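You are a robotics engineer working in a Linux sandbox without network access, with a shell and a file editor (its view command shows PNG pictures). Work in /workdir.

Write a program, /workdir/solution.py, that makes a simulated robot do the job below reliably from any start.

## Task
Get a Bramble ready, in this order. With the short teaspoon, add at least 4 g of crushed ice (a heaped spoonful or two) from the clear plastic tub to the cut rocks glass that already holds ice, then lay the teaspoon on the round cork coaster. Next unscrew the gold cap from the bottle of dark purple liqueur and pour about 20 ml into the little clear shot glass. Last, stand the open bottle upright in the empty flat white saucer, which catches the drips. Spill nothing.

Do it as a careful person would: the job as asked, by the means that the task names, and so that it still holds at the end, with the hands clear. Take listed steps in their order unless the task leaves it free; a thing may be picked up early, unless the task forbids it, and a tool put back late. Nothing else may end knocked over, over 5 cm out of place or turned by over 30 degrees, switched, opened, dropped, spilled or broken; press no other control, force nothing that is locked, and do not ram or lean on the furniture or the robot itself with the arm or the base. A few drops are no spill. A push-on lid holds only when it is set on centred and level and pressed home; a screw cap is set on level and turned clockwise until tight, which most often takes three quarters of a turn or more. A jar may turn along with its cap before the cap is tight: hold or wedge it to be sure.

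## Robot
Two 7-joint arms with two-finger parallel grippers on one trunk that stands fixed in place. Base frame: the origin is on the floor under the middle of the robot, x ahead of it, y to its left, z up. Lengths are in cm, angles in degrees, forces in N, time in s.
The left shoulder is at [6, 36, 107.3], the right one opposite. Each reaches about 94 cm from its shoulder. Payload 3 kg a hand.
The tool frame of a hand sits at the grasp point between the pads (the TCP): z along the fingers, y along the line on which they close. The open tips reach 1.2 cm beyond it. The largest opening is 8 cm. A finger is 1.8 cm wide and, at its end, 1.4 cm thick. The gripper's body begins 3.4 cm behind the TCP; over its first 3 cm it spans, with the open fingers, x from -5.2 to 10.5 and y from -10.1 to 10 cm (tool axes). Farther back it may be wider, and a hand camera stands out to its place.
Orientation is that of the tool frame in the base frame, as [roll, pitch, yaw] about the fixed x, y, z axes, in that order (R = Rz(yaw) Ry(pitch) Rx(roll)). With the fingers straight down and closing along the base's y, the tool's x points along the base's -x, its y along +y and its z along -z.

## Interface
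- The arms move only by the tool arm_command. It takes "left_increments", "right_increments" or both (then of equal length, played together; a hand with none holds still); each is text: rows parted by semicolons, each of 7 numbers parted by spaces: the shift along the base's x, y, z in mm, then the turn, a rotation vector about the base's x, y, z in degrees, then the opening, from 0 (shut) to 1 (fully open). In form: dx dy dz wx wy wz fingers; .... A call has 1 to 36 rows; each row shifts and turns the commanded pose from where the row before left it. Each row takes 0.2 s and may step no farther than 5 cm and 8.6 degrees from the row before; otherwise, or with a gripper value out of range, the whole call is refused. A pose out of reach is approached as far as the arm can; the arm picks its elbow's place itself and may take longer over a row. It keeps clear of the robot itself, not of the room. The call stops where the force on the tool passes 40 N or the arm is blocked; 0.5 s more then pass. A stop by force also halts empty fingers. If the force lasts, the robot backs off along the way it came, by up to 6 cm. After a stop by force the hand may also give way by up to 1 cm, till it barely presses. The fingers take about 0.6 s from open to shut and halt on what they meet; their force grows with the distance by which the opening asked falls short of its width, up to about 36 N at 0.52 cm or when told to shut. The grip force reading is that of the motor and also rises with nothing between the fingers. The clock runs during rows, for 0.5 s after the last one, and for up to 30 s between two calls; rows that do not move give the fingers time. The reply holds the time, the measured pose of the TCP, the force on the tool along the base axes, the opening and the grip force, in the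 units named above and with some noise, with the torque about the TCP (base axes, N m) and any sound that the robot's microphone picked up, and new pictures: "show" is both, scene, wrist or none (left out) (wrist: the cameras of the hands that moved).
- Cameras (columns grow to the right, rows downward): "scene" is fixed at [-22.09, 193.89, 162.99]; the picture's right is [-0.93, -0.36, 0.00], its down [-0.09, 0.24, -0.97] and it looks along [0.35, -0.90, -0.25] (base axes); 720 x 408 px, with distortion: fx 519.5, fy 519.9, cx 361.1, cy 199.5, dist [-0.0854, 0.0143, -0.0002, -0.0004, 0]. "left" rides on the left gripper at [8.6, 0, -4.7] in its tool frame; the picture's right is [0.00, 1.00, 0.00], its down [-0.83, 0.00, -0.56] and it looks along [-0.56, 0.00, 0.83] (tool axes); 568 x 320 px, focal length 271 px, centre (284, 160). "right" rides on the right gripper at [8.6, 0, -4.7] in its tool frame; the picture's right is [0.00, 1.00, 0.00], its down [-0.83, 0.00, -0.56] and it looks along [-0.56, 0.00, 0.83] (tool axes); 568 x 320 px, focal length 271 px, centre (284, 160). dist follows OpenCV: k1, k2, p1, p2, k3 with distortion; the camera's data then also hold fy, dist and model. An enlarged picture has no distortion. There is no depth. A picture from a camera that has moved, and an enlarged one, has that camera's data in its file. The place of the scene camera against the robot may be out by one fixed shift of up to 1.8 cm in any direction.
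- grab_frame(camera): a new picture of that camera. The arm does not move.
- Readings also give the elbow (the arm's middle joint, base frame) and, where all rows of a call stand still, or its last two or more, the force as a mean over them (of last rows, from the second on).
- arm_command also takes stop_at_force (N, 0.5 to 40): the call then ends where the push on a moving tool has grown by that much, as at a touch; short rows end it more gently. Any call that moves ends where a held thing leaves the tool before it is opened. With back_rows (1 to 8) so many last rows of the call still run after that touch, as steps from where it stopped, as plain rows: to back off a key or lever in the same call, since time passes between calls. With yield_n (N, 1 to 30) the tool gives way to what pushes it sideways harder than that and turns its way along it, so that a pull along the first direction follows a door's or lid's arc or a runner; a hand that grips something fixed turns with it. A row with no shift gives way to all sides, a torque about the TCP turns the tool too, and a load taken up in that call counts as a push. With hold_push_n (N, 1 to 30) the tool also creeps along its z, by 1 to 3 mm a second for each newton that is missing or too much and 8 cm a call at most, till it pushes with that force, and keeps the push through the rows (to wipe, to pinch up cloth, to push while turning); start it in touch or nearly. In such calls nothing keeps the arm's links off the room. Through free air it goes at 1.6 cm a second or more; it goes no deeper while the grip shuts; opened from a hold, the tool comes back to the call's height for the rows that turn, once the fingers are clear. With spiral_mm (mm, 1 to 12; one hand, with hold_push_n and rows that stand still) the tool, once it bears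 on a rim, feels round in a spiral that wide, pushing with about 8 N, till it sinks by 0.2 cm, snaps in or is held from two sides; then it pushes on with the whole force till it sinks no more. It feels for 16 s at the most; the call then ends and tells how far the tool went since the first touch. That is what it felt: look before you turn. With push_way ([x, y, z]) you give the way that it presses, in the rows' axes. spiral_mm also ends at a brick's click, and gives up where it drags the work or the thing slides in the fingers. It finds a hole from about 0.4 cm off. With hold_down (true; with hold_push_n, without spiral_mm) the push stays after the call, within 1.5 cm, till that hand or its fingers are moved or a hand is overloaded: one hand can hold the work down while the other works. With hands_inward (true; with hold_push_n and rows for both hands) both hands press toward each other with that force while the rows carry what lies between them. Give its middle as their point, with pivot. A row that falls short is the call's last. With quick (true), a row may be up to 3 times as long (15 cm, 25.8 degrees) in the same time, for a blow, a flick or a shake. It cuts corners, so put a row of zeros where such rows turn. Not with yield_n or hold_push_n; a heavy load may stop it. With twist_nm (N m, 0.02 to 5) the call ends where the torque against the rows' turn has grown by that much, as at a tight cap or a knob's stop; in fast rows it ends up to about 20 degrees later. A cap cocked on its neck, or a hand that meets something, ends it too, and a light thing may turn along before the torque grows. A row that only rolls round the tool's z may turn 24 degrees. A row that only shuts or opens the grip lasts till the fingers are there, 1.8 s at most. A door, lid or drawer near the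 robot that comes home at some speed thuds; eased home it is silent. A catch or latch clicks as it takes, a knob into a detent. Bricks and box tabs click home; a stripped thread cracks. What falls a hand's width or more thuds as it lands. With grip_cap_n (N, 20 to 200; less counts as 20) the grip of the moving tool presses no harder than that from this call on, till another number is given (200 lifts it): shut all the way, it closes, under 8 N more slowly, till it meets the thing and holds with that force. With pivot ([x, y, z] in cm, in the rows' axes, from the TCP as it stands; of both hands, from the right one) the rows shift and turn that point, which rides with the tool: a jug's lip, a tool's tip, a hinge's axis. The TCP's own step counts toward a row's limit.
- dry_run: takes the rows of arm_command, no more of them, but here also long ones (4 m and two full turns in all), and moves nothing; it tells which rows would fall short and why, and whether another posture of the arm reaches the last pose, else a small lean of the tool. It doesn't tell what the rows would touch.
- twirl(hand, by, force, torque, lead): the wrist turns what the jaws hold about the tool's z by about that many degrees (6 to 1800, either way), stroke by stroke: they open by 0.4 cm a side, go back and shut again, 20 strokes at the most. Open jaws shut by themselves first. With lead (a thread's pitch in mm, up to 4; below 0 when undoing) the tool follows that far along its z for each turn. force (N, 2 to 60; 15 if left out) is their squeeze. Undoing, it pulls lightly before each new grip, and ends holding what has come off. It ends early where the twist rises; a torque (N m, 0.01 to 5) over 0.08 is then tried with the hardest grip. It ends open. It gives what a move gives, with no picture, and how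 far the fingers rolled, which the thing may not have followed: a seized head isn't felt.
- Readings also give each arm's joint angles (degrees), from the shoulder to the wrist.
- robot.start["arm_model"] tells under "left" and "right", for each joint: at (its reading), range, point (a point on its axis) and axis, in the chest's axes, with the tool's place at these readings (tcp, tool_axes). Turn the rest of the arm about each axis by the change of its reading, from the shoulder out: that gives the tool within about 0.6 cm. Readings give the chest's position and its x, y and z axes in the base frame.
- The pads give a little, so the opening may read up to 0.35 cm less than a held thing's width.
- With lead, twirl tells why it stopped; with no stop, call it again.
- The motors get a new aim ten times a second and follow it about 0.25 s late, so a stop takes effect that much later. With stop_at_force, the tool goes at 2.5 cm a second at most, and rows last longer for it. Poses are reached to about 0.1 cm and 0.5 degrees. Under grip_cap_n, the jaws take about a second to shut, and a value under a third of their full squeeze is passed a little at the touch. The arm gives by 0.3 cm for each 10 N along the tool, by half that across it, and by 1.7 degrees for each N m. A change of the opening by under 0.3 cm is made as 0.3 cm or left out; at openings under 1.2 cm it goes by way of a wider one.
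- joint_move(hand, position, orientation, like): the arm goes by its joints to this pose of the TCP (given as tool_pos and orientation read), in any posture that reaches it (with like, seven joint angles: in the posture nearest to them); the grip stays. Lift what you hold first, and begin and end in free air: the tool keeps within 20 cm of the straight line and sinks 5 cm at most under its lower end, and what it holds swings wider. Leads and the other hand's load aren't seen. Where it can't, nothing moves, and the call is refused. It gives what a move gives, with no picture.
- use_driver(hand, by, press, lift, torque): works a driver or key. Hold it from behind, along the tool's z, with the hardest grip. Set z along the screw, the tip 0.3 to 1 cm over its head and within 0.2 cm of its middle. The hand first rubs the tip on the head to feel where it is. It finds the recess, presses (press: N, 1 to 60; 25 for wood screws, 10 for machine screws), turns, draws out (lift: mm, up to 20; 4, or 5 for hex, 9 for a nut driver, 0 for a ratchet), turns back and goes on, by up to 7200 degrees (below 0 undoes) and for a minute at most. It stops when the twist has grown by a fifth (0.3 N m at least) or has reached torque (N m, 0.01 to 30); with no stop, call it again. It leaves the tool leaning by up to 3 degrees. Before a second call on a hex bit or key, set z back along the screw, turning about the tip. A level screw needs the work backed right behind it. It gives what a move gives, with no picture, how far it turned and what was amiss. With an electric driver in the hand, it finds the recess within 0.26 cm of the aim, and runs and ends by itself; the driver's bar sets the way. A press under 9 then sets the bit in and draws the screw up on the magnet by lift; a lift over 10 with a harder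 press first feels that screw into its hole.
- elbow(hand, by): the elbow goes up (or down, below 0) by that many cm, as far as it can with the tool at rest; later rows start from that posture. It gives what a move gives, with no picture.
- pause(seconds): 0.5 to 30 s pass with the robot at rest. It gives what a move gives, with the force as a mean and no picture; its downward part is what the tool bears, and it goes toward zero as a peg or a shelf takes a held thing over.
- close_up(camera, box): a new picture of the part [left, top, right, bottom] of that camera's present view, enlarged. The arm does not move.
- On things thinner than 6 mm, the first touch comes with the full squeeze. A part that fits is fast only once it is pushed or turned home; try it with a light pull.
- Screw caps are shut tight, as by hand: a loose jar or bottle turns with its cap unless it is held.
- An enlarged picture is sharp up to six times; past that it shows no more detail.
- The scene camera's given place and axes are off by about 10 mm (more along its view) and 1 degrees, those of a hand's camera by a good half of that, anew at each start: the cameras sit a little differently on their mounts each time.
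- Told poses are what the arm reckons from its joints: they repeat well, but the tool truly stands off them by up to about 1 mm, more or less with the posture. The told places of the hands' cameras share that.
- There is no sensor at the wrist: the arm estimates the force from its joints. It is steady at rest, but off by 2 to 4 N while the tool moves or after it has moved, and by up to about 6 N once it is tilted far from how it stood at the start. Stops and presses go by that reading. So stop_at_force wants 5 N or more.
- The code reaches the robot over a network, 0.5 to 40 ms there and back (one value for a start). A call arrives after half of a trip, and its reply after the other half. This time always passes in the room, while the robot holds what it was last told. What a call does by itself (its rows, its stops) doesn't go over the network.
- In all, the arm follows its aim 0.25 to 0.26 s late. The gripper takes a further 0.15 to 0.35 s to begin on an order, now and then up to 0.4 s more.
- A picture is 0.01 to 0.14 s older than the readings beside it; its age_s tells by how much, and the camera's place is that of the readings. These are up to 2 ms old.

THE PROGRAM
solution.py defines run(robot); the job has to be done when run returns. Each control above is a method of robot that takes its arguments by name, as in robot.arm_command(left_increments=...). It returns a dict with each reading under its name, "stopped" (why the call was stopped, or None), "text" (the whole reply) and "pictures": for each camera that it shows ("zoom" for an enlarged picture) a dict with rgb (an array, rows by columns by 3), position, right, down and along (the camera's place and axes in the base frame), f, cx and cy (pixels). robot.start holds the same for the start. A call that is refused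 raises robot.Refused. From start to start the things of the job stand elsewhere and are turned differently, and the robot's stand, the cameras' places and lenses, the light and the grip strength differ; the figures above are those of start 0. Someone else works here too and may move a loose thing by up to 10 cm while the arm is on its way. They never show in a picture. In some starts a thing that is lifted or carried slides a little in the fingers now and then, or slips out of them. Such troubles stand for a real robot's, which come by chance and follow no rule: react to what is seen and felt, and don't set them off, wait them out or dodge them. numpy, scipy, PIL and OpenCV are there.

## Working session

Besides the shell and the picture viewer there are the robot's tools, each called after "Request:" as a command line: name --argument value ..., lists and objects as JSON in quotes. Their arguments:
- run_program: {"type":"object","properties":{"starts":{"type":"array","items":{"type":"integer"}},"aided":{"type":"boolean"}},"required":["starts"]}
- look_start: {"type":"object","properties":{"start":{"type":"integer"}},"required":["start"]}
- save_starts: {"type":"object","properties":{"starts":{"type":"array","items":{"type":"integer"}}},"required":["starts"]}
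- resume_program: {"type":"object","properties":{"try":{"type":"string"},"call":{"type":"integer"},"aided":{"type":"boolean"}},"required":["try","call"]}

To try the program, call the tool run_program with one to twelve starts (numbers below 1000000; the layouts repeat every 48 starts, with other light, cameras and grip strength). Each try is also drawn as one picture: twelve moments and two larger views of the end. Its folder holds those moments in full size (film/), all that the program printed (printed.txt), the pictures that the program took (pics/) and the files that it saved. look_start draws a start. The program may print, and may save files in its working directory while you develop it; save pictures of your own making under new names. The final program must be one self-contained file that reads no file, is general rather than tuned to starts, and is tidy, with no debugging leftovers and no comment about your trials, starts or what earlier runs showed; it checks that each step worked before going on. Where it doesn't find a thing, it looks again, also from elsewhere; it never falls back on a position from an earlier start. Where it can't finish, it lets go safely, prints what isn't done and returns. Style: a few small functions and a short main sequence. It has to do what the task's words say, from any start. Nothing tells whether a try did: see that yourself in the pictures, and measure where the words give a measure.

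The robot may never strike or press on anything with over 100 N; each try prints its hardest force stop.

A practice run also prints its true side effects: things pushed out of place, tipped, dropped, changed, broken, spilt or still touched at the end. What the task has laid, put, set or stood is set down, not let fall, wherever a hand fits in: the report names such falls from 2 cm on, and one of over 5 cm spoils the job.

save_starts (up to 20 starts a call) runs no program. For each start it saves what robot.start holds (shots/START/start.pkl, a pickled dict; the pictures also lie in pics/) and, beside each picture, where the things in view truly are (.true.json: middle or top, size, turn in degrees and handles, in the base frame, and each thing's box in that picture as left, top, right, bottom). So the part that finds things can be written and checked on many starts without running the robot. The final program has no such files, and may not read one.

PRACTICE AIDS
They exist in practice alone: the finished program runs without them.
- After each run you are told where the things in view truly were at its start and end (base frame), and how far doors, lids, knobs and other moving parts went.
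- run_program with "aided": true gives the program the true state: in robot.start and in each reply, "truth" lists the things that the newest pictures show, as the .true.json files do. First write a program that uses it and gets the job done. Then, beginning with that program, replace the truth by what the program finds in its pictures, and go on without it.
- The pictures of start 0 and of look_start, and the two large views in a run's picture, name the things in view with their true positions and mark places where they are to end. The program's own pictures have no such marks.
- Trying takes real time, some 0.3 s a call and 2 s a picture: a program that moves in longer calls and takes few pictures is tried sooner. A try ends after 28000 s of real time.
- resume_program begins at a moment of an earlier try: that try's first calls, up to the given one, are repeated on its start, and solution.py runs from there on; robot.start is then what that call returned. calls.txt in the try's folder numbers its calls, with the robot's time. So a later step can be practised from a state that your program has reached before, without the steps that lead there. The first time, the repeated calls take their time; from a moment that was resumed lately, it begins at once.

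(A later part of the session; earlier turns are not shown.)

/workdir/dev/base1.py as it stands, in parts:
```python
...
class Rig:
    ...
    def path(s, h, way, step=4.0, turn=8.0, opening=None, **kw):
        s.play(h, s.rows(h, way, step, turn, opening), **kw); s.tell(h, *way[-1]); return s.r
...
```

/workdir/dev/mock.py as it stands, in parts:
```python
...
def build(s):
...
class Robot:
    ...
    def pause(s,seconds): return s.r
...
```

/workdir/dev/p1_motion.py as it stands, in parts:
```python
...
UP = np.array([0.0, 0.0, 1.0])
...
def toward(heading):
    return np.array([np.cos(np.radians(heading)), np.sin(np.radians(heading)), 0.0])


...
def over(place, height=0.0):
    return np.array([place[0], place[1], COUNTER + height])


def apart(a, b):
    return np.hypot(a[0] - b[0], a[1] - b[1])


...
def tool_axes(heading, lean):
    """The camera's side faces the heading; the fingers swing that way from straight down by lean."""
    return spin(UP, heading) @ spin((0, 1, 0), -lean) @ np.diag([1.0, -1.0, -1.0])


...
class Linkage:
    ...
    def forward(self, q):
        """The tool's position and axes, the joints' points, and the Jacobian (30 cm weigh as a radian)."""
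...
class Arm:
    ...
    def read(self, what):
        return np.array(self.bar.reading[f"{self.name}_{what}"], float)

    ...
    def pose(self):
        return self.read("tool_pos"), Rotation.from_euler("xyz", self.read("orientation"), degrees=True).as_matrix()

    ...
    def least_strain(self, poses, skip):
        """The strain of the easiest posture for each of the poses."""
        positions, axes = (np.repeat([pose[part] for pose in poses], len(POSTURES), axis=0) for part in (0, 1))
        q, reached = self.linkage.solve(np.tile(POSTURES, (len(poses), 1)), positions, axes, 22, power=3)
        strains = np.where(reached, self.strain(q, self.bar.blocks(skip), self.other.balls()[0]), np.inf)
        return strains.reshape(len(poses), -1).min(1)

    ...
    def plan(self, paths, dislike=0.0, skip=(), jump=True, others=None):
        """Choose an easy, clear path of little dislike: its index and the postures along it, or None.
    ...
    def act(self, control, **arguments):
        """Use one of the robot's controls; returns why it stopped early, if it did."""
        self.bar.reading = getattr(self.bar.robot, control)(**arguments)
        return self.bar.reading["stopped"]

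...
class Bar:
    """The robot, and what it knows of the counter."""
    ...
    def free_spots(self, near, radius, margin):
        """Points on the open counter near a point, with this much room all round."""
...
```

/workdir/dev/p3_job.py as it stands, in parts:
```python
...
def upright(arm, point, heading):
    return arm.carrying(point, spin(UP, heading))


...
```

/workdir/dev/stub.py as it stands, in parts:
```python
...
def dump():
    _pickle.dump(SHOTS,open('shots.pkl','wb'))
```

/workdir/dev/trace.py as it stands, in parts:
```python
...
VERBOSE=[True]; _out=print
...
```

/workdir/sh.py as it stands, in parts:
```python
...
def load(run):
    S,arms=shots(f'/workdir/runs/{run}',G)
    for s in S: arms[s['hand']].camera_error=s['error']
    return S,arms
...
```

```bash
cd /workdir && sed -n '/== uncap/,$p' runs/041_start33/log.txt | cut -c1-230 | head -40; echo ------; sed -n '/== add_ice/,/= add_ice 5/p' runs/041_start32/log.txt | cut -c1-230 | head -90
```

```text
== uncap 224.1 call 160
  plan park left 0/3 end [ 40.4  60.1 132. ] q [-24. -22.  -8. 104.  -3.  97.   3.] ease [33.8 42.7 56.9 69.7  4.4] cpu 0.1
  plan take_bottle right 8/48 end [ 67.7 -31.2  99.3] q [-12.  21.  -1. 123. 103.  78.  35.] ease [ 3.5  3.9 60.7 46.1  5.3] cpu 0.5
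  sight bottle right True miss 0.0/0 ['0.61', '0.61'] shot 35 t 231.1
  sight bottle right True miss 0.1/0 ['0.57', '0.55'] shot 36 t 232.4
  sight bottle right True miss 0.1/0 ['0.75'] shot 37 t 233.5
  plan FAILED carry_bottle right 408 [ -9.1  21.5  -3.6 122.9 103.9  79.2  34.8]
     n 8 finite 6 bad [0 0 0 2 0] e.g. [  6.1  -1.6  14.  145.7 147.6  56.5  18.7] [ 0.6  8.4 55.1 16.4  4.5]
     n 6 finite 4 bad [2 0 0 0 0] e.g. [  8.   -2.2  15.8 146.1 153.5  55.   15.8] [-1.2  8.4 53.2 10.5  4.4]
     n 4 finite 2 bad [0 0 0 2 0] e.g. [ 10.9  -7.1  17.2 145.1 158.4  48.8  16.2] [ 1.9 11.9 49.9  5.6  4.1]
     n 2 finite 0 bad [0 0 0 2 0] e.g. [ 12.4  -7.2  19.3 144.8 164.   47.4  12.5] [ 1.9 11.9 47.9  0.   4. ]
  plan park left 0/3 end [ 40.4  60.1 132. ] q [-24. -22.  -8. 104.  -3.  97.   3.] ease [33.8 42.7 64.6 69.7  4.4] cpu 0.1
  plan park left 0/3 end [ 40.4  60.1 132. ] q [-24. -22.  -8. 104.  -3.  97.   3.] ease [33.8 42.7 64.6 69.7  4.4] cpu 0.1
  plan FAILED carry_bottle right 408 [ -9.1  21.5  -3.6 122.9 103.9  79.2  34.8]
     n 8 finite 6 bad [0 0 0 2 0] e.g. [  6.1  -1.6  14.  145.7 147.6  56.5  18.7] [ 0.6  8.4 55.1 16.4  4.5]
     n 6 finite 4 bad [2 0 0 0 0] e.g. [  8.   -2.2  15.8 146.1 153.5  55.   15.8] [-1.2  8.4 53.2 10.5  4.4]
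     n 4 finite 2 bad [0 0 0 2 0] e.g. [ 10.9  -7.1  17.2 145.1 158.4  48.8  16.2] [ 1.9 11.9 49.9  5.6  4.1]
     n 2 finite 0 bad [0 0 0 2 0] e.g. [ 12.4  -7.2  19.3 144.8 164.   47.4  12.5] [ 1.9 11.9 47.9  0.   4. ]
  plan park left 0/3 end [ 40.4  60.1 132. ] q [-24. -22.  -8. 104.  -3.  97.   3.] ease [33.8 42.7 64.6 69.7  4.4] cpu 0.1
  plan park left 0/3 end [ 40.4  60.1 132. ] q [-24. -22.  -8. 104.  -3.  97.   3.] ease [33.8 42.7 64.6 69.7  4.4] cpu 0.1
  plan FAILED carry_bottle right 408 [ -9.1  21.5  -3.6 122.9 103.9  79.2  34.8]
     n 8 finite 6 bad [0 0 0 2 0] e.g. [  6.1  -1.6  14.  145.6 147.4  56.6  18.8] [ 0.6  8.4 55.1 16.6  4.5]
     n 6 finite 4 bad [2 0 0 0 0] e.g. [  8.   -2.2  15.8 146.  153.3  55.   15.9] [-1.2  8.4 53.2 10.7  4.4]
     n 4 finite 2 bad [0 0 0 2 0] e.g. [ 10.9  -7.1  17.2 145.1 158.2  48.8  16.3] [ 1.9 11.9 49.9  5.8  4.1]
     n 2 finite 0 bad [0 0 0 2 0] e.g. [ 12.4  -7.2  19.2 144.8 164.   47.4  12.6] [ 1.9 11.9 47.9  0.   4. ]
  plan park left 0/3 end [ 40.4  60.1 132. ] q [-24. -22.  -8. 104.  -3.  97.   3.] ease [33.8 42.7 64.6 69.7  4.4] cpu 0.1
  plan look_at left 43/213 end [ 53.4   8.7 115.4] q [ 22.   2.   8. 103.  -0.  83.   0.] ease [14.6 28.5 34.4 70.5  3.7] cpu 0.8
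  sight rocks glass left True miss 0.2/0 ['0.81'] shot 38 t 252.1
  plan look_at left 4/214 end [ 48.4  33.7 110.9] q [  0. -19.   1. 133.   4.  73.  30.] ease [15.5 24.  56.  41.5  4.8] cpu 0.7
  sight coaster left True miss 0.1/0 ['0.62'] shot 39 t 257.2
  plan look_at left 4/194 end [ 50.4  -7.3 113.6] q [36. 12.  7. 93.  5. 77. 72.] ease [16.3 26.7 18.8 45.4  3. ] cpu 1.0
  sight shot glass left True miss 0.0/0 ['0.78'] shot 40 t 263.0
  plan look_at left 10/91 end [ 54.1 -21.7 106.8] q [ 45.  27.   3.  89.  24.  46. -57.] ease [10.2 15.7  8.8 62.4  3.3] cpu 0.7
  sight saucer left True miss 0.1/0 ['0.57', '0.57'] shot 41 t 270.2
  plan look_at left 34/189 end [ 66.2  26.3 114.9] q [ 12.  12.  -1.  91.  -5.  82. -48.] ease [10.7 28.  48.8 56.7  3. ] cpu 0.6
  sight tub left True miss 0.1/0 ['0.71'] shot 42 t 275.6
  plan look_at left 42/218 end [ 48.2  36.  111.3] q [  8. -20.  -6. 132.  -5.  74. -26.] ease [17.  24.4 56.4 41.7  4.9] cpu 0.6
  sight teaspoon left True miss 0.1/0 ['0.52', '0.52'] shot 43 t 280.9
  plan park left 0/3 end [ 40.4  60.1 132. ] q [-24. -22.  -8. 104.  -3.  97.   3.] ease [33.8 42.7 64.6 69.7  4.4] cpu 0.1
  plan FAILED carry_bottle right 510 [ -9.2  21.5  -3.5 122.9 103.9  79.2  34.8]
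------
== add_ice 52.8 call 36
  plan park right 0/3 end [ 40.4 -60.1 132. ] q [-24. -22.  -8. 104.  -3.  97.   3.] ease [37.5 42.7 54.3 69.7  4.4] cpu 0.1
  plan look_at left 16/48 end [ 75.9  18.  112.6] q [ 15.  30.   6.  71. -20.  77. -97.] ease [10.  24.9 55.5 50.6  2.7] cpu 0.5
  sight tub left True miss 0.2/0 ['0.82'] shot 9 t 61.9
[6.8 6.4 6.  6.6 6.  5.8 6.  5.6 5.  5.  4.6 4.2 4.4 4.  3.  4.2 3.  3.  3.  3.  3. ]
  plan take_spoon left 54/66 end [62.8 13.2 91.6] q [ 22.  22.   6. 115. -45.  48. -67.] ease [ 2.9  2.7 45.1 59.1  3.7] cpu 0.6
  sight teaspoon left True miss 0.2/0 ['0.58', '0.58'] shot 12 t 70.7
  sight teaspoon left True miss 0.3/0 ['0.45', '0.37'] shot 13 t 73.0
  stop: arm_command stopped in row 15 (left hand): the force on the tool changed by as much as was asked; the commanded pose now lies on the row's line, as far along as the tool go t 81.3 ['take_spoon', 'press_level', 'touch_down'
  sight teaspoon left True miss 0.7/2 ['0.45', '0.35'] shot 14 t 83.6
  plan put_aside left 316/484 end [59.   8.2 91.7] q [ 27.  34.   7.  92. -19.  82. -24.] ease [ 2.6  2.8 40.8 47.1  2.7] cpu 0.7
  stop: arm_command stopped in row 16 (left hand): the force on the tool changed by as much as was asked; the commanded pose now lies on the row's line, as far along as the tool go t 106.3 ['put_aside', 'set_down', 'touch_down']
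  plan take_spoon left 1/66 end [59.7  6.9 91.6] q [ 131.  -69. -100.  121.  -78.   46. -177.] ease [ 2.6  3.1 53.7 14.   3.7] cpu 1.0
  sight teaspoon left True miss 0.2/1 ['0.61', '0.61'] shot 15 t 117.5
  sight teaspoon left True miss 0.2/3 ['0.65'] shot 16 t 120.4
  stop: arm_command stopped in row 14 (left hand): the force on the tool changed by as much as was asked; the commanded pose now lies on the row's line, as far along as the tool go t 127.2 ['take_spoon', 'press_level', 'touch_down
  sight teaspoon left True miss 0.2/0 ['0.65'] shot 17 t 129.6
  plan check_spoon left 42/78 end [ 58.2   7.  103.9] q [ 125.  -62.  -85.  122.  -64.   54. -180.] ease [ 7.5 15.4 56.8 18.1  4.4] cpu 0.1
  refit empty bowl True off [-0.2 -0.1  0. ] 1 -> [-0.1  0.1 -0. ] -1 True w 0.58 shot 18 0.58 0.58
  plan scoop left 18/180 end [ 77.3  22.2 103.4] q [ 30.  38. -35.  77.  46.  76.  77.] ease [ 0.9 10.1 52.6 21.   2.3] cpu 1.1
  plan scoop left 6/180 end [ 79.3  22.2 103.4] q [ 27.  42. -34.  70.  47.  78.  78.] ease [ 0.9 10.5 54.3 22.3  1.8] cpu 1.1
  plan scoop left 32/180 end [ 77.4  21.8 103.4] q [11. 41. -9. 65. 29. 83. 68.] ease [ 0.9  9.7 55.2 32.3  1.8] cpu 1.0
  plan scoop left 30/180 end [ 75.3  22.2 103.4] q [ 33.  34. -36.  84.  45.  73.  76.] ease [ 0.9  9.7 51.5 19.4  2.8] cpu 1.0
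  plan scoop left 20/180 end [ 79.4  21.8 103.4] q [10. 47. -9. 55. 29. 87. 69.] ease [ 1.  10.1 55.8 16.3  0.6] cpu 1.0
  plan scoop left 68/180 end [ 77.4  22.8 103.4] q [10. 40. -9. 66. 28. 83. 67.] ease [ 0.8  9.5 55.5 32.7  1.8] cpu 0.9
  plan scoop left 43/180 end [ 79.3  23.2 103.4] q [ 27.  43. -35.  70.  48.  79.  77.] ease [ 1.1  9.7 53.7 20.3  1.9] cpu 0.9
  plan scoop left 56/180 end [ 79.4  22.8 103.4] q [ 9. 46. -9. 55. 29. 87. 69.] ease [ 0.8  9.7 56.1 17.3  0.7] cpu 0.8
  plan scoop left 7/180 end [ 79.3  22.2 103.4] q [ 28.  43. -36.  69.  48.  79.  78.] ease [ 1.   9.9 53.6 19.9  1.8] cpu 0.7
  plan scoop left 19/180 end [ 77.3  22.2 103.4] q [ 32.  39. -37.  77.  48.  77.  76.] ease [ 0.9  9.5 51.6 18.8  2.3] cpu 0.8
  plan scoop left 21/180 end [ 79.4  21.8 103.4] q [ 11.  47. -11.  55.  30.  87.  69.] ease [ 0.9  9.5 54.  16.3  0.6] cpu 0.7
  plan scoop left 79/180 end [ 79.3  24.2 103.4] q [ 26.  42. -35.  70.  47.  79.  76.] ease [ 0.7  9.1 53.8 20.7  1.9] cpu 0.8
  plan scoop left 55/180 end [ 77.3  23.2 103.4] q [ 30.  38. -37.  77.  47.  77.  75.] ease [ 0.5  9.1 51.8 19.1  2.4] cpu 0.8
  plan scoop left 46/180 end [ 77.2  22.9 103.4] q [ 53.  49. -68.  85.  70.  78.  85.] ease [ 0.9 10.3 49.  10.6  2. ] cpu 0.8
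  plan scoop left 10/180 end [ 77.2  21.9 103.4] q [ 54.  50. -69.  85.  71.  78.  86.] ease [ 1.  10.5 48.6  9.8  1.9] cpu 0.7
  plan scoop left 57/180 end [ 79.4  22.8 103.4] q [ 10.  47. -10.  55.  30.  87.  68.] ease [ 0.5  9.1 54.3 17.3  0.7] cpu 0.6
  plan scoop left 22/180 end [ 75.2  21.9 103.4] q [ 58.  48. -71.  90.  71.  77.  84.] ease [ 1.  10.1 46.9  9.6  2.3] cpu 0.6
  plan scoop left 33/180 end [ 77.4  21.8 103.4] q [ 12.  41. -11.  65.  30.  83.  67.] ease [ 0.5  9.1 53.5 27.2  1.8] cpu 0.6
  plan scoop left 31/180 end [ 75.3  22.2 103.4] q [ 37.  36. -42.  83.  49.  75.  74.] ease [ 0.5  9.1 49.5 19.3  2.7] cpu 0.6
  plan scoop left 93/180 end [ 79.4  23.8 103.4] q [  9.  46. -10.  55.  29.  87.  67.] ease [ 0.5  8.7 54.6 18.   0.8] cpu 0.5
  plan scoop left 58/180 end [ 75.2  22.9 103.4] q [ 57.  47. -71.  91.  70.  77.  84.] ease [ 0.8  9.7 47.2 10.5  2.4] cpu 0.3
  plan scoop left 69/180 end [ 77.4  22.8 103.4] q [ 11.  40. -10.  66.  29.  83.  67.] ease [ 0.3  8.9 53.8 27.6  1.8] cpu 0.5
  plan scoop left 91/180 end [ 77.3  24.2 103.4] q [ 28.  37. -34.  77.  45.  76.  76.] ease [ 0.3  8.7 52.1 19.1  2.5] cpu 0.5
  plan scoop left 47/180 end [ 77.2  22.9 103.4] q [ 52.  49. -68.  85.  70.  78.  85.] ease [ 1.1  9.7 49.1 10.1  1.6] cpu 0.4
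  plan scoop left 11/180 end [ 77.2  21.9 103.4] q [ 53.  49. -68.  85.  70.  78.  86.] ease [ 1.1  9.9 48.7  9.2  1.4] cpu 0.3
  plan scoop left 83/180 end [ 77.2  23.9 103.4] q [ 51.  48. -67.  85.  69.  78.  85.] ease [ 0.9  9.1 49.5 10.9  1.7] cpu 0.4
  plan scoop left 23/180 end [ 75.2  21.9 103.4] q [ 58.  48. -71.  90.  70.  77.  84.] ease [ 0.9  9.5 46.9  9.5  2.1] cpu 0.3
  plan scoop left 59/180 end [ 75.2  22.9 103.4] q [ 57.  47. -70.  91.  70.  77.  84.] ease [ 0.5  9.1 47.2 10.   2.3] cpu 0.3
  plan scoop left 95/180 end [ 75.2  23.9 103.4] q [ 56.  46. -69.  91.  69.  76.  83.] ease [ 0.6  8.7 47.5 10.5  2.3] cpu 0.3
  plan FAILED scoop left 180 [ 119.   -41.5  -72.2  106.7  -33.4   64.5 -193.6]
  plan park right 0/3 end [ 40.4 -60.1 132. ] q [-24. -22.  -8. 104.  -3.  97.   3.] ease [37.5 42.7 52.8 69.7  4.4] cpu 0.1
  plan put_aside left 152/336 end [64.5  4.7 91.6] q [  30.   25.   -0.  113.  -34.   29. -108.] ease [ 2.6  3.3 42.9 61.4  3.5] cpu 1.2
  stop: arm_command stopped in row 17 (left hand): the force on the tool changed by as much as was asked; the commanded pose now lies on the row's line, as far along as the tool go t 177.1 ['put_aside', 'set_down', 'touch_down']
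  plan park left 0/3 end [ 40.4  60.1 132. ] q [-24. -22.  -8. 104.  -3.  97.   3.] ease [35.9 42.7 56.9 69.7  4.4] cpu 0.1
  plan park right 0/3 end [ 40.4 -60.1 132. ] q [-24. -22.  -8. 104.  -3.  97.   3.] ease [37.5 42.7 57.  69.7  4.4] cpu 0.1
  plan park right 0/3 end [ 40.4 -60.1 132. ] q [-24. -22.  -8. 104.  -3.  97.   3.] ease [37.5 42.7 57.  69.7  4.4] cpu 0.1
  plan look_at left 16/48 end [ 76.   18.  112.6] q [ 18.  30.   1.  70. -17.  77. -98.] ease [ 9.9 24.9 55.3 50.2  2.7] cpu 0.8
  sight tub left True miss 0.1/1 ['0.66'] shot 20 t 193.3
[6.6 6.  5.8 6.2 5.8 5.6 5.8 5.4 4.8 4.6 4.4 4.  4.2 3.8 2.8 4.  2.8 2.8 2.8 2.8 2.8]
  plan take_spoon left 0/66 end [64.3  4.4 91.7] q [ 27.  25.   3. 114. -64.  29. -82.] ease [ 1.8  2.1 43.2 56.1  3.1] cpu 1.1
  sight teaspoon left True miss 0.0/1 ['0.56', '0.56'] shot 23 t 201.2
  sight teaspoon left True miss 0.0/0 ['0.62', '0.62'] shot 24 t 203.7
  stop: arm_command stopped in row 15 (left hand): the force on the tool changed by as much as was asked; the commanded pose now lies on the row's line, as far along as the tool go t 212.0 ['take_spoon', 'press_level', 'touch_down
  sight teaspoon left True miss 0.0/0 ['0.63'] shot 25 t 214.4
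  plan check_spoon left 30/63 end [ 63.3   2.4 104. ] q [ 23.  13.  11. 113. -50.  39. -96.] ease [ 6.  14.4 46.  60.1  3.7] cpu 0.1
  refit empty bowl True off [-0.1  0.1 -0.2] 4 -> [-0.1  0.1 -0.1] 2 True w 0.59 shot 26 0.64 0.64
  plan scoop left 6/180 end [ 79.1  22.4 103.5] q [ 12.  39. -15.  73.  49.  76.  74.] ease [ 0.9 10.8 57.3 23.6  2.2] cpu 1.2
  plan scoop left 18/180 end [ 77.1  22.4 103.5] q [ 12.  34. -14.  80.  49.  74.  72.] ease [ 0.9 10.2 56.5 22.9  2.7] cpu 1.1
  plan scoop left 32/180 end [ 77.3  22.  103.5] q [ 3. 44. -2. 61. 37. 90. 65.] ease [ 0.9 10.  57.7 26.8  1.4] cpu 0.7
  plan scoop left 30/180 end [ 75.1  22.4 103.5] q [ 20.  31. -24.  86.  53.  74.  69.] ease [ 0.8 10.  53.8 25.8  3. ] cpu 0.7
  plan scoop left 43/180 end [ 79.1  23.4 103.5] q [ 12.  39. -17.  73.  50.  77.  73.] ease [ 1.4 11.9 56.3 21.6  2.2] cpu 1.0
  plan scoop left 55/180 end [ 77.1  23.4 103.5] q [ 20.  36. -26.  79.  55.  78.  70.] ease [ 1.2 11.5 53.3 24.8  2.6] cpu 1.0
  plan scoop left 7/180 end [ 79.1  22.4 103.5] q [ 14.  39. -17.  73.  51.  77.  73.] ease [ 1.  12.3 56.  21.1  2.2] cpu 0.6
  plan scoop left 10/180 end [ 76.9  22.  103.5] q [ 45.  37. -53.  92.  73.  69.  78.] ease [ 1.  10.8 50.1 11.8  2.6] cpu 0.9
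  plan scoop left 67/180 end [ 75.1  23.4 103.5] q [ 21.  32. -26.  86.  54.  76.  68.] ease [ 1.1 11.3 52.6 23.5  3. ] cpu 0.9
  plan scoop left 19/180 end [ 77.1  22.4 103.5] q [ 21.  36. -27.  79.  56.  77.  70.] ease [ 0.9 11.7 53.1 24.2  2.6] cpu 0.7
  plan scoop left 68/180 end [ 77.3  23.  103.5] q [ 2. 44. -2. 61. 37. 90. 65.] ease [ 0.8  9.8 58.  26.6  1.3] cpu 0.9
  plan scoop left 69/180 end [ 77.3  23.  103.5] q [ 2. 45. -3. 61. 38. 90. 64.] ease [ 1.2 11.3 56.2 26.6  1.3] cpu 0.8
  plan scoop left 46/180 end [ 77.   23.  103.5] q [ 43.  37. -52.  92.  72.  69.  78.] ease [ 0.8 10.4 50.6 12.4  2.7] cpu 0.7
  plan scoop left 31/180 end [ 75.1  22.4 103.5] q [ 23.  32. -27.  86.  55.  75.  69.] ease [ 0.9 11.5 52.3 22.9  3. ] cpu 0.7
  plan scoop left 33/180 end [ 77.3  22.  103.5] q [ 3. 45. -3. 61. 38. 90. 65.] ease [ 1.  11.5 55.9 26.8  1.4] cpu 0.6
  plan scoop left 22/180 end [ 74.9  22.1 103.5] q [ 48.  34. -53.  97.  72.  67.  77.] ease [ 0.9 10.2 49.1 10.9  2.9] cpu 0.6
  plan scoop left 58/180 end [ 75.   23.1 103.5] q [ 46.  33. -52.  97.  71.  67.  77.] ease [ 0.8 10.  49.5 11.5  2.9] cpu 0.6
  plan scoop left 79/180 end [ 79.2  24.4 103.5] q [ 11.  39. -16.  73.  50.  78.  73.] ease [ 0.5 11.5 56.6 22.2  2.3] cpu 0.7
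  plan scoop left 59/180 end [ 75.   23.1 103.5] q [ 49.  35. -57.  97.  73.  69.  76.] ease [ 1.5 11.5 48.5 11.5  2.9] cpu 0.5
  plan scoop left 47/180 end [ 77.   23.  103.5] q [ 46.  39. -56.  92.  75.  71.  77.] ease [ 1.3 11.9 49.9 12.4  2.6] cpu 0.4
  plan scoop left 11/180 end [ 76.9  22.  103.5] q [ 47.  39. -57.  92.  76.  71.  78.] ease [ 1.1 12.3 49.5 11.8  2.5] cpu 0.6
  plan scoop left 171/180 end [ 76.8  17.1 103.5] q [ 24.  38.  -0.  73. -40.  76. -74.] ease [ 1.1 10.1 49.8 44.8  2.4] cpu 0.4
  sight tub left True miss 0.1/0 ['0.81'] shot 27 t 243.8
  sight tub left True miss 0.1/1 ['0.78'] shot 28 t 245.7
  plan tip_into_glass left 238/714 end [ 70.7  -4.  107.4] q [  -3.   57.   46.   54.   17.   83. -140.] ease [ 1.6 13.2 46.7 33.8  1.7] cpu 0.6
```

View /workdir/runs/039_start32/film.png

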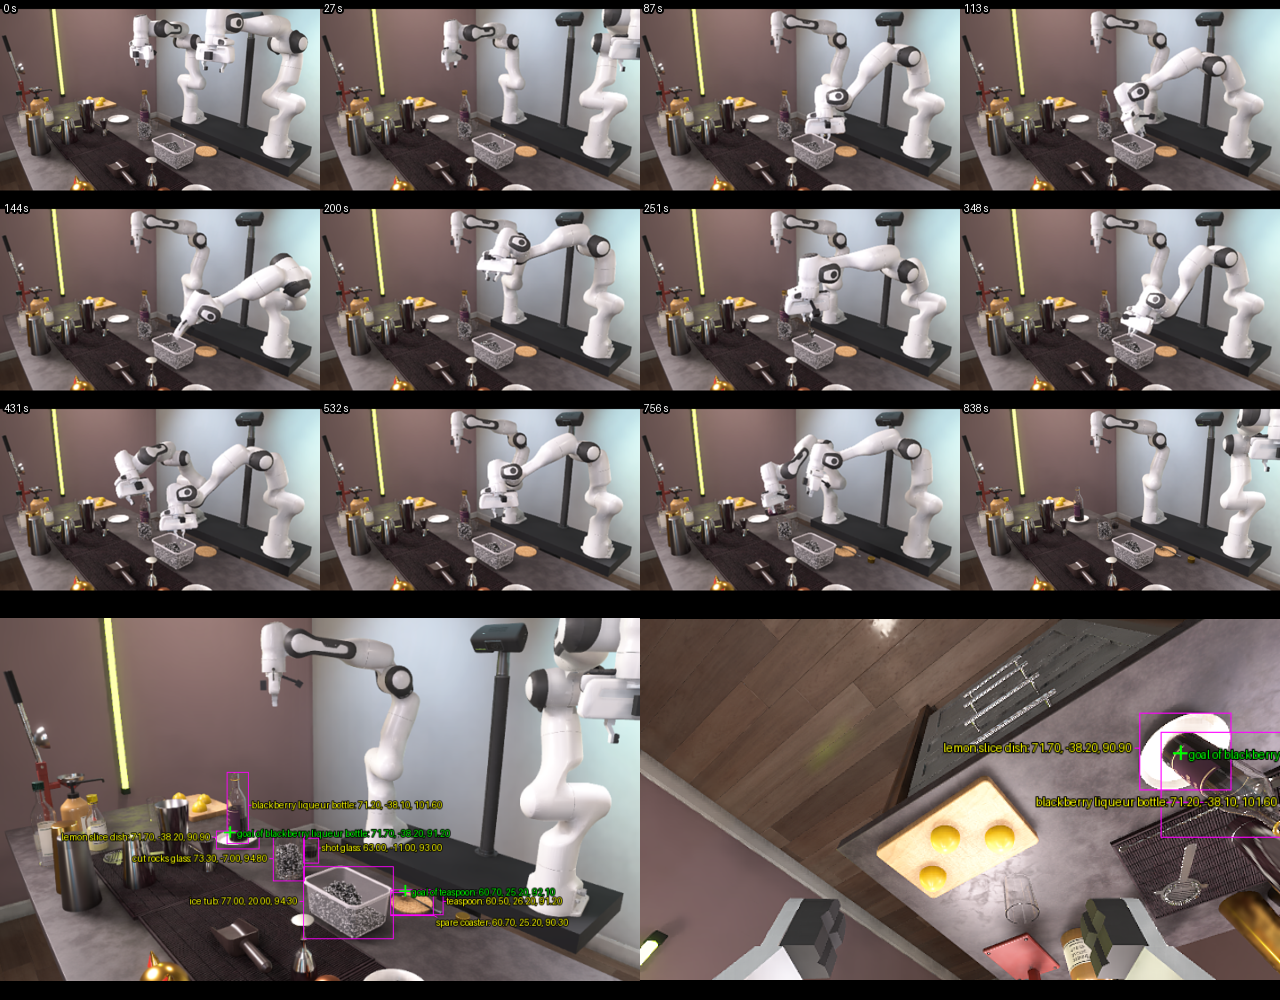

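```bash
cd /workdir && awk '$1>=60 && $1<=530 {s=substr($4,1,1); if($4=="close_up")s="c"; if($4=="pause")s="P"; if ($1%20==0) printf "\n%s@%s ",$1,$2; printf "%s%s", s, (NF>4?"!":"")} END{print ""}' runs/039_start32/calls.txt; awk 'NF>4' runs/039_start32/calls.txt | head -5 | cut -c1-250; awk 'NF>4' runs/041_start32/calls.txt | head -3| cut -c1-250
```

```text
60@91.0 aaagaaadajdaaaadaajd
80@128.1 agagaaaaagaaadagdajd
100@160.8 agjdaaaadajdajdajdaj
120@192.8 dagcacadajdagagaaaaa
140@215.1 gaaadagdajdagagaaada
160@266.4 ggaPagdagdajdagjdaaa
180@313.6 adajdajdajdajdagcaca
200@331.2 dajdagagaaaaagaaadag
220@361.0 dajdajdagdajdagdajda
240@398.5 gjdagdajdagdajdaggjd
260@426.3 aaaadajdadajdajdajda
280@453.9 gcadddadddadddajdajd
300@466.4 ajdagjdagdajdagjdagj
320@489.7 dagjdagdajdagdajdada
340@514.6 jdajdajdagcacadajdag
360@534.0 agaaaaagaaadagdajdag
380@561.4 agaaadaggaPagdagdajd
400@593.4 agagaaaaggdajdajdaaj
420@613.8 dagagagaadaaaaajdaga
440@641.7 gaatadajdaaaadajdajd
460@712.5 jdjdjdjdjdjdjdadajda
480@756.1 gcdajdajdacaccacacac
500@771.1 acacacacacacacacacac
520@779.8 acacacacaca
```

```bash
cd /workdir && cat > st.py <<'E'
"""python3 st.py run index -> v/state2.pkl ; without index lists"""
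import sys,pickle
run=sys.argv[1]; S=pickle.load(open(f'/workdir/runs/{run}/states.pkl','rb'))
if len(sys.argv)<3:
    last=None
    for i,s in enumerate(S):
        key=(s['call'],s['who'][-3:])
        if key!=last and 'park' not in s['who'] and 'rise' not in s['who']: print(i,s['ok'],s['arm'],s['call'],s['who'][-4:])
        last=key
else:
    s=S[int(sys.argv[2])]; s['start']=int(run.split('start')[1])%48; pickle.dump(s,open('/workdir/v/state2.pkl','wb')); print(s['call'],s['who'])
E
python3 st.py 041_start32 | grep -i "scoop\|tip"; python3 st.py 041_start33 | grep -i carry | head -3
```

```text
20 True left 97 ['add_ice', 'scoop', 'approach', 'reach']
61 True left 148 ['add_ice', 'scoop', 'approach', 'reach']
83 True left 157 ['tip_into_glass', 'approach', 'glide', 'straight_way']
33 False right 174 ['uncap', 'carry_bottle', 'glide', 'straight_way']
36 False right 180 ['uncap', 'carry_bottle', 'glide', 'straight_way']
39 False right 186 ['uncap', 'carry_bottle', 'glide', 'straight_way']
```

```bash
cd /workdir && cat > dev/res2.py <<'E'


import pickle
def resumed(robot):
    s=pickle.load(open('/workdir/v/state2.pkl','rb')); st=pickle.load(open('/workdir/shots/%d/start.pkl'%s['start'],'rb'))
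    class R:
        start={**st}; Refused=robot.Refused
        def __getattr__(s,n): return getattr(robot,n)
    bar=Bar(R()); bar.reading=robot.pause(seconds=0.5)
    for a,l in zip(bar.arms,s['loads']): a.held,a.hold,a.opening=l
    bar.places,bar.edge,bar.clutter=s['places'],s['edge'],s['clutter']
    return bar,[a for a in bar.arms if a.name==s['arm']][0]
E
cat > dev/e15.py <<'E'

def run(robot):
    VERBOSE[0]=False
    bar,arm=resumed(robot); print(arm.read('joint angles'),arm.pose[0]); here=arm.read('joint angles')
    def jm(q):
        p,R=arm.linkage.forward(q[None])[:2]
        try:
            arm.act('joint_move',hand=arm.name,position=p[0].tolist(),like=q.tolist(),orientation=Rotation.from_matrix(R[0]).as_euler('xyz',degrees=True).tolist()); print('  ok',arm.read('joint angles')-q); return True
        except robot.Refused as e: print('  refused',e)
    A=np.array([27,20,-30,77,46,76,77.]); B=np.array([23,13,11,113,-50,39,-96.])
    for a,b in ((here,A),(A,B),(B,A)):
        P=arm.linkage.forward(np.linspace(a,b,7))[0]; print(P.round().tolist())
        if not jm(b):
            for q in np.linspace(a,b,4)[1:]: jm(q)
E
python3 st.py 041_start32 20; cat dev/p1_motion.py dev/p2_camera.py dev/p2b_vision.py dev/p2c_looks.py dev/p3_job.py dev/trace.py dev/res2.py dev/e15.py > solution.py
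```

```text
97 ['persist', 'persist', 'add_ice', 'scoop', 'approach', 'reach']
```

Request:
resume_program --try "041_start32" --call 97 --aided true

```text
start 32: the program ran to its end; ended at 161 s after 13 calls; force stops 0; side effects: teaspoon is still touched; picture: runs/042_start32/film.png
truly, at the start (base frame, cm): teaspoon middle [60.5, 10.2, 90.7], turned -127.0 degrees; ice tub middle [77.0, 20.0, 94.3], turned 90.0 degrees; cut rocks glass middle [73.3, -7.0, 94.8], turned 6.0 degrees; spare coaster middle [60.5, 25.2, 90.3], turned -117.0 degrees; blackberry liqueur bottle middle [64.2, -18.9, 101.1], turned 63.0 degrees; shot glass middle [63.0, -11.0, 93.0], turned 90.0 degrees; lemon slice dish middle [71.7, -38.2, 90.9], turned -158.0 degrees; lid middle [64.2, -18.9, 111.6], turned 63.0 degrees; spirit measure middle [89.5, -22.5, 95.4], turned 90.0 degrees; steel shaker middle [94.5, -32.5, 99.8], turned 90.0 degrees
truly, at the end (base frame, cm): teaspoon middle [75.4, 19.6, 123.6], turned -93.0 degrees; ice tub middle [77.0, 20.0, 94.3], turned 90.0 degrees; cut rocks glass middle [73.3, -7.0, 94.8], turned 6.0 degrees; spare coaster middle [60.5, 25.2, 90.3], turned -117.0 degrees; blackberry liqueur bottle middle [64.2, -18.9, 101.1], turned 63.0 degrees; shot glass middle [63.0, -11.0, 93.0], turned 90.0 degrees; lemon slice dish middle [71.7, -38.2, 90.9], turned -158.0 degrees; stemmed bell jigger middle [98.5, 32.3, 97.3], turned 90.0 degrees; ice scoop middle [102.3, 17.8, 93.3], turned -96.0 degrees; blackberry middle [88.1, 45.1, 92.4], turned -72.0 degrees; blackberry middle [90.5, 43.7, 92.4], turned -30.0 degrees; bar mat middle [98.8, 13.0, 90.5], turned 90.0 degrees; blackberry middle [90.5, 46.5,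 92.4], turned 150.0 degrees; blackberry middle [88.1, 47.9, 92.4], turned -141.0 degrees; blackberry middle [92.9, 45.1, 92.5], turned 39.0 degrees; copper measure middle [100.0, 40.5, 93.8], turned 90.0 degrees
[ 119.   -41.6  -72.3  106.7  -33.4   64.5 -193.6] [ 58.1   7.1 123. ]
[[58.0, 7.0, 123.0], [59.0, 13.0, 130.0], [60.0, 15.0, 135.0], [61.0, 16.0, 136.0], [65.0, 16.0, 134.0], [70.0, 18.0, 130.0], [75.0, 22.0, 124.0]]
  refused it found no way there; nothing moved
  ok [-0.5  0.2  0.4  0.1 -0.1 -0.1 -0. ]
  ok [ 4.3  0.  -4.4  0.   0.3 -0.2 -0.2]
  ok [-1.   0.3  1.  -0.7 -0.3  0.5  0. ]
[[75.0, 22.0, 124.0], [74.0, 21.0, 118.0], [73.0, 20.0, 114.0], [72.0, 18.0, 110.0], [70.0, 14.0, 108.0], [68.0, 9.0, 106.0], [64.0, 3.0, 104.0]]
  refused it found no way there; nothing moved
  ok [ 3.   0.5 -3.6 -0.3  1.   0.3 -0.3]
  ok [ 1.8  0.2 -2.  -0.1  0.6 -0.  -0.1]
  ok [ 0.3  0.2 -0.2 -0.4  0.1  0.6  0.4]
[[64.0, 3.0, 104.0], [68.0, 9.0, 106.0], [70.0, 14.0, 108.0], [72.0, 18.0, 110.0], [73.0, 20.0, 114.0], [74.0, 21.0, 118.0], [75.0, 22.0, 124.0]]
  refused it found no way there; nothing moved
  ok [-2.2  0.2  2.5 -0.3 -0.8  0.4  0.1]
  ok [-0.6  0.   0.6 -0.1 -0.3  0.  -0. ]
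  ok [-3.1 -0.4  4.  -0.2 -1.4 -0.4  0.6]
```

```bash
cd /workdir && python3 st.py 041_start33 33 && cat > t86.py <<'E'
import sys,pickle,time; sys.path.insert(0,'/workdir/dev')
import mock
from mock import *
s=pickle.load(open('/workdir/v/state2.pkl','rb'))
G=build(s['start']); r=Robot(s['start'],G); globals().update({k:v for k,v in G.items() if k[0]!='_' and k not in('run',)})
r.r={**r.r,**s['reading']}
bar=Bar(r); bar.reading=r.r
for a,l in zip(bar.arms,s['loads']): a.held,a.hold,a.opening=l
bar.places,bar.edge,bar.clutter=s['places'],s['edge'],s['clutter']
L,R=bar.arms
if __name__=='__main__':
    for d in range(56,78,2):
        p=over(L.shoulder+d*toward(-42))
        st=L.least_strain([(p+z*UP,tool_axes(h,0)) for z in (22.8,31.3,42) for h in range(0,360,30)],[]).reshape(3,-1)
        print(d,st.min(1).round(2),np.isfinite(st).sum(1))
    here=R.load_place
    for sp in sorted(bar.free_spots(here,60,5),key=lambda x:apart(x,L.shoulder)):
        d=apart(sp,L.shoulder)
        if d>73: break
        paths=[[upright(R,over(here,h),here[2]+e*t),upright(R,over(sp,h),here[2]+t),upright(R,over(sp,.5),here[2]+t)] for h,t,e in product((4.5,8,11.5),range(-160,161,20),(0,.6))]
        pl=R.plan(paths,jump=False)
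        print(sp[:2].round(),round(d),'from here',round(apart(sp,here)),pl and pl[1][-1].round())
E
python3 t86.py
```

```text
174 ['persist', 'persist', 'uncap', 'carry_bottle', 'glide', 'straight_way']
56 [0. 0. 0.] [12 12 11]
58 [0. 0. 0.] [12 11 11]
60 [0.  0.  0.1] [11 11 11]
62 [0.  0.  0.3] [11 11 11]
64 [0.  0.  1.6] [11 11 11]
66 [ 0.  0. inf] [11 11  0]
68 [0.  0.1 inf] [11 11  0]
70 [0.  0.4 inf] [11 11  0]
72 [0.1 inf inf] [11  0  0]
74 [0.4 inf inf] [11  0  0]
76 [inf inf inf] [0 0 0]
[50. 23.] 45 from here 57 None
[50. 20.] 46 from here 54 None
[50. 17.] 48 from here 51 None
[53. 23.] 48 from here 56 None
[53. 20.] 49 from here 53 None
[53. 17.] 50 from here 50 None
[55. 26.] 51 from here 58 None
[56. 23.] 51 from here 55 None
[56. 20.] 52 from here 52 None
[59. -1.] 65 from here 31 [  6.  28.  10. 113.  89.  82.  40.]
[65.  8.] 65 from here 39 [11. 40. 14. 93. 90. 74. 47.]
[62.  2.] 65 from here 33 [  7.  33.  12. 105.  90.  79.  43.]
[65.  5.] 66 from here 36 [ 9. 38. 12. 96. 89. 77. 46.]
[62. -1.] 67 from here 31 [  6.  32.  10. 107.  88.  82.  42.]
[68.  8.] 68 from here 39 None
[65.  2.] 68 from here 33 [  8.  29.  14. 111. 109.  64.  35.]
[ 50. -16.] 68 from here 23 [ -4.  14.   3. 134.  79.  94.  32.]
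[62. -4.] 69 from here 28 [  4.  31.   9. 108.  87.  84.  42.]
[68.  5.] 69 from here 36 [ 10.  34.  15. 102. 108.  61.  38.]
[65. -1.] 69 from here 30 [  6.  27.  12. 114. 107.  67.  36.]
[ 56. -13.] 70 from here 21 [ -2.  21.   4. 123.  81.  92.  36.]
[ 59. -10.] 70 from here 23 [  1.  17.   7. 130. 103.  77.  32.]
[ 53. -16.] 70 from here 21 [ -4.  18.   2. 128.  79.  94.  34.]
[68.  2.] 70 from here 33 [  8.  33.  13. 105. 107.  64.  38.]
[62. -7.] 71 from here 25 [  2.  30.   7. 109.  85.  87.  41.]
[ 50. -19.] 71 from here 21 [ -7.  14.   1. 133.  75.  96.  31.]
[65. -4.] 71 from here 27 [  5.  26.  10. 115. 105.  70.  36.]
[68. -1.] 72 from here 30 [  8.  26.  15. 115. 131.  54.  24.]
[ 59. -13.] 72 from here 20 [ -2.  25.   4. 117.  81.  92.  38.]
[ 56. -16.] 72 from here 19 [ -4.  21.   2. 122.  79.  94.  36.]
[ 62. -10.] 72 from here 22 [  0.  29.   5. 110.  83.  90.  41.]
[ 53. -19.] 72 from here 19 [ -6.  18.   1. 128.  76.  97.  33.]
[65. -7.] 73 from here 24 [  3.  25.   9. 117. 103.  73.  36.]
[ 50. -22.] 73 from here 20 [ -9.  15.  -1. 132.  72.  99.  31.]
```

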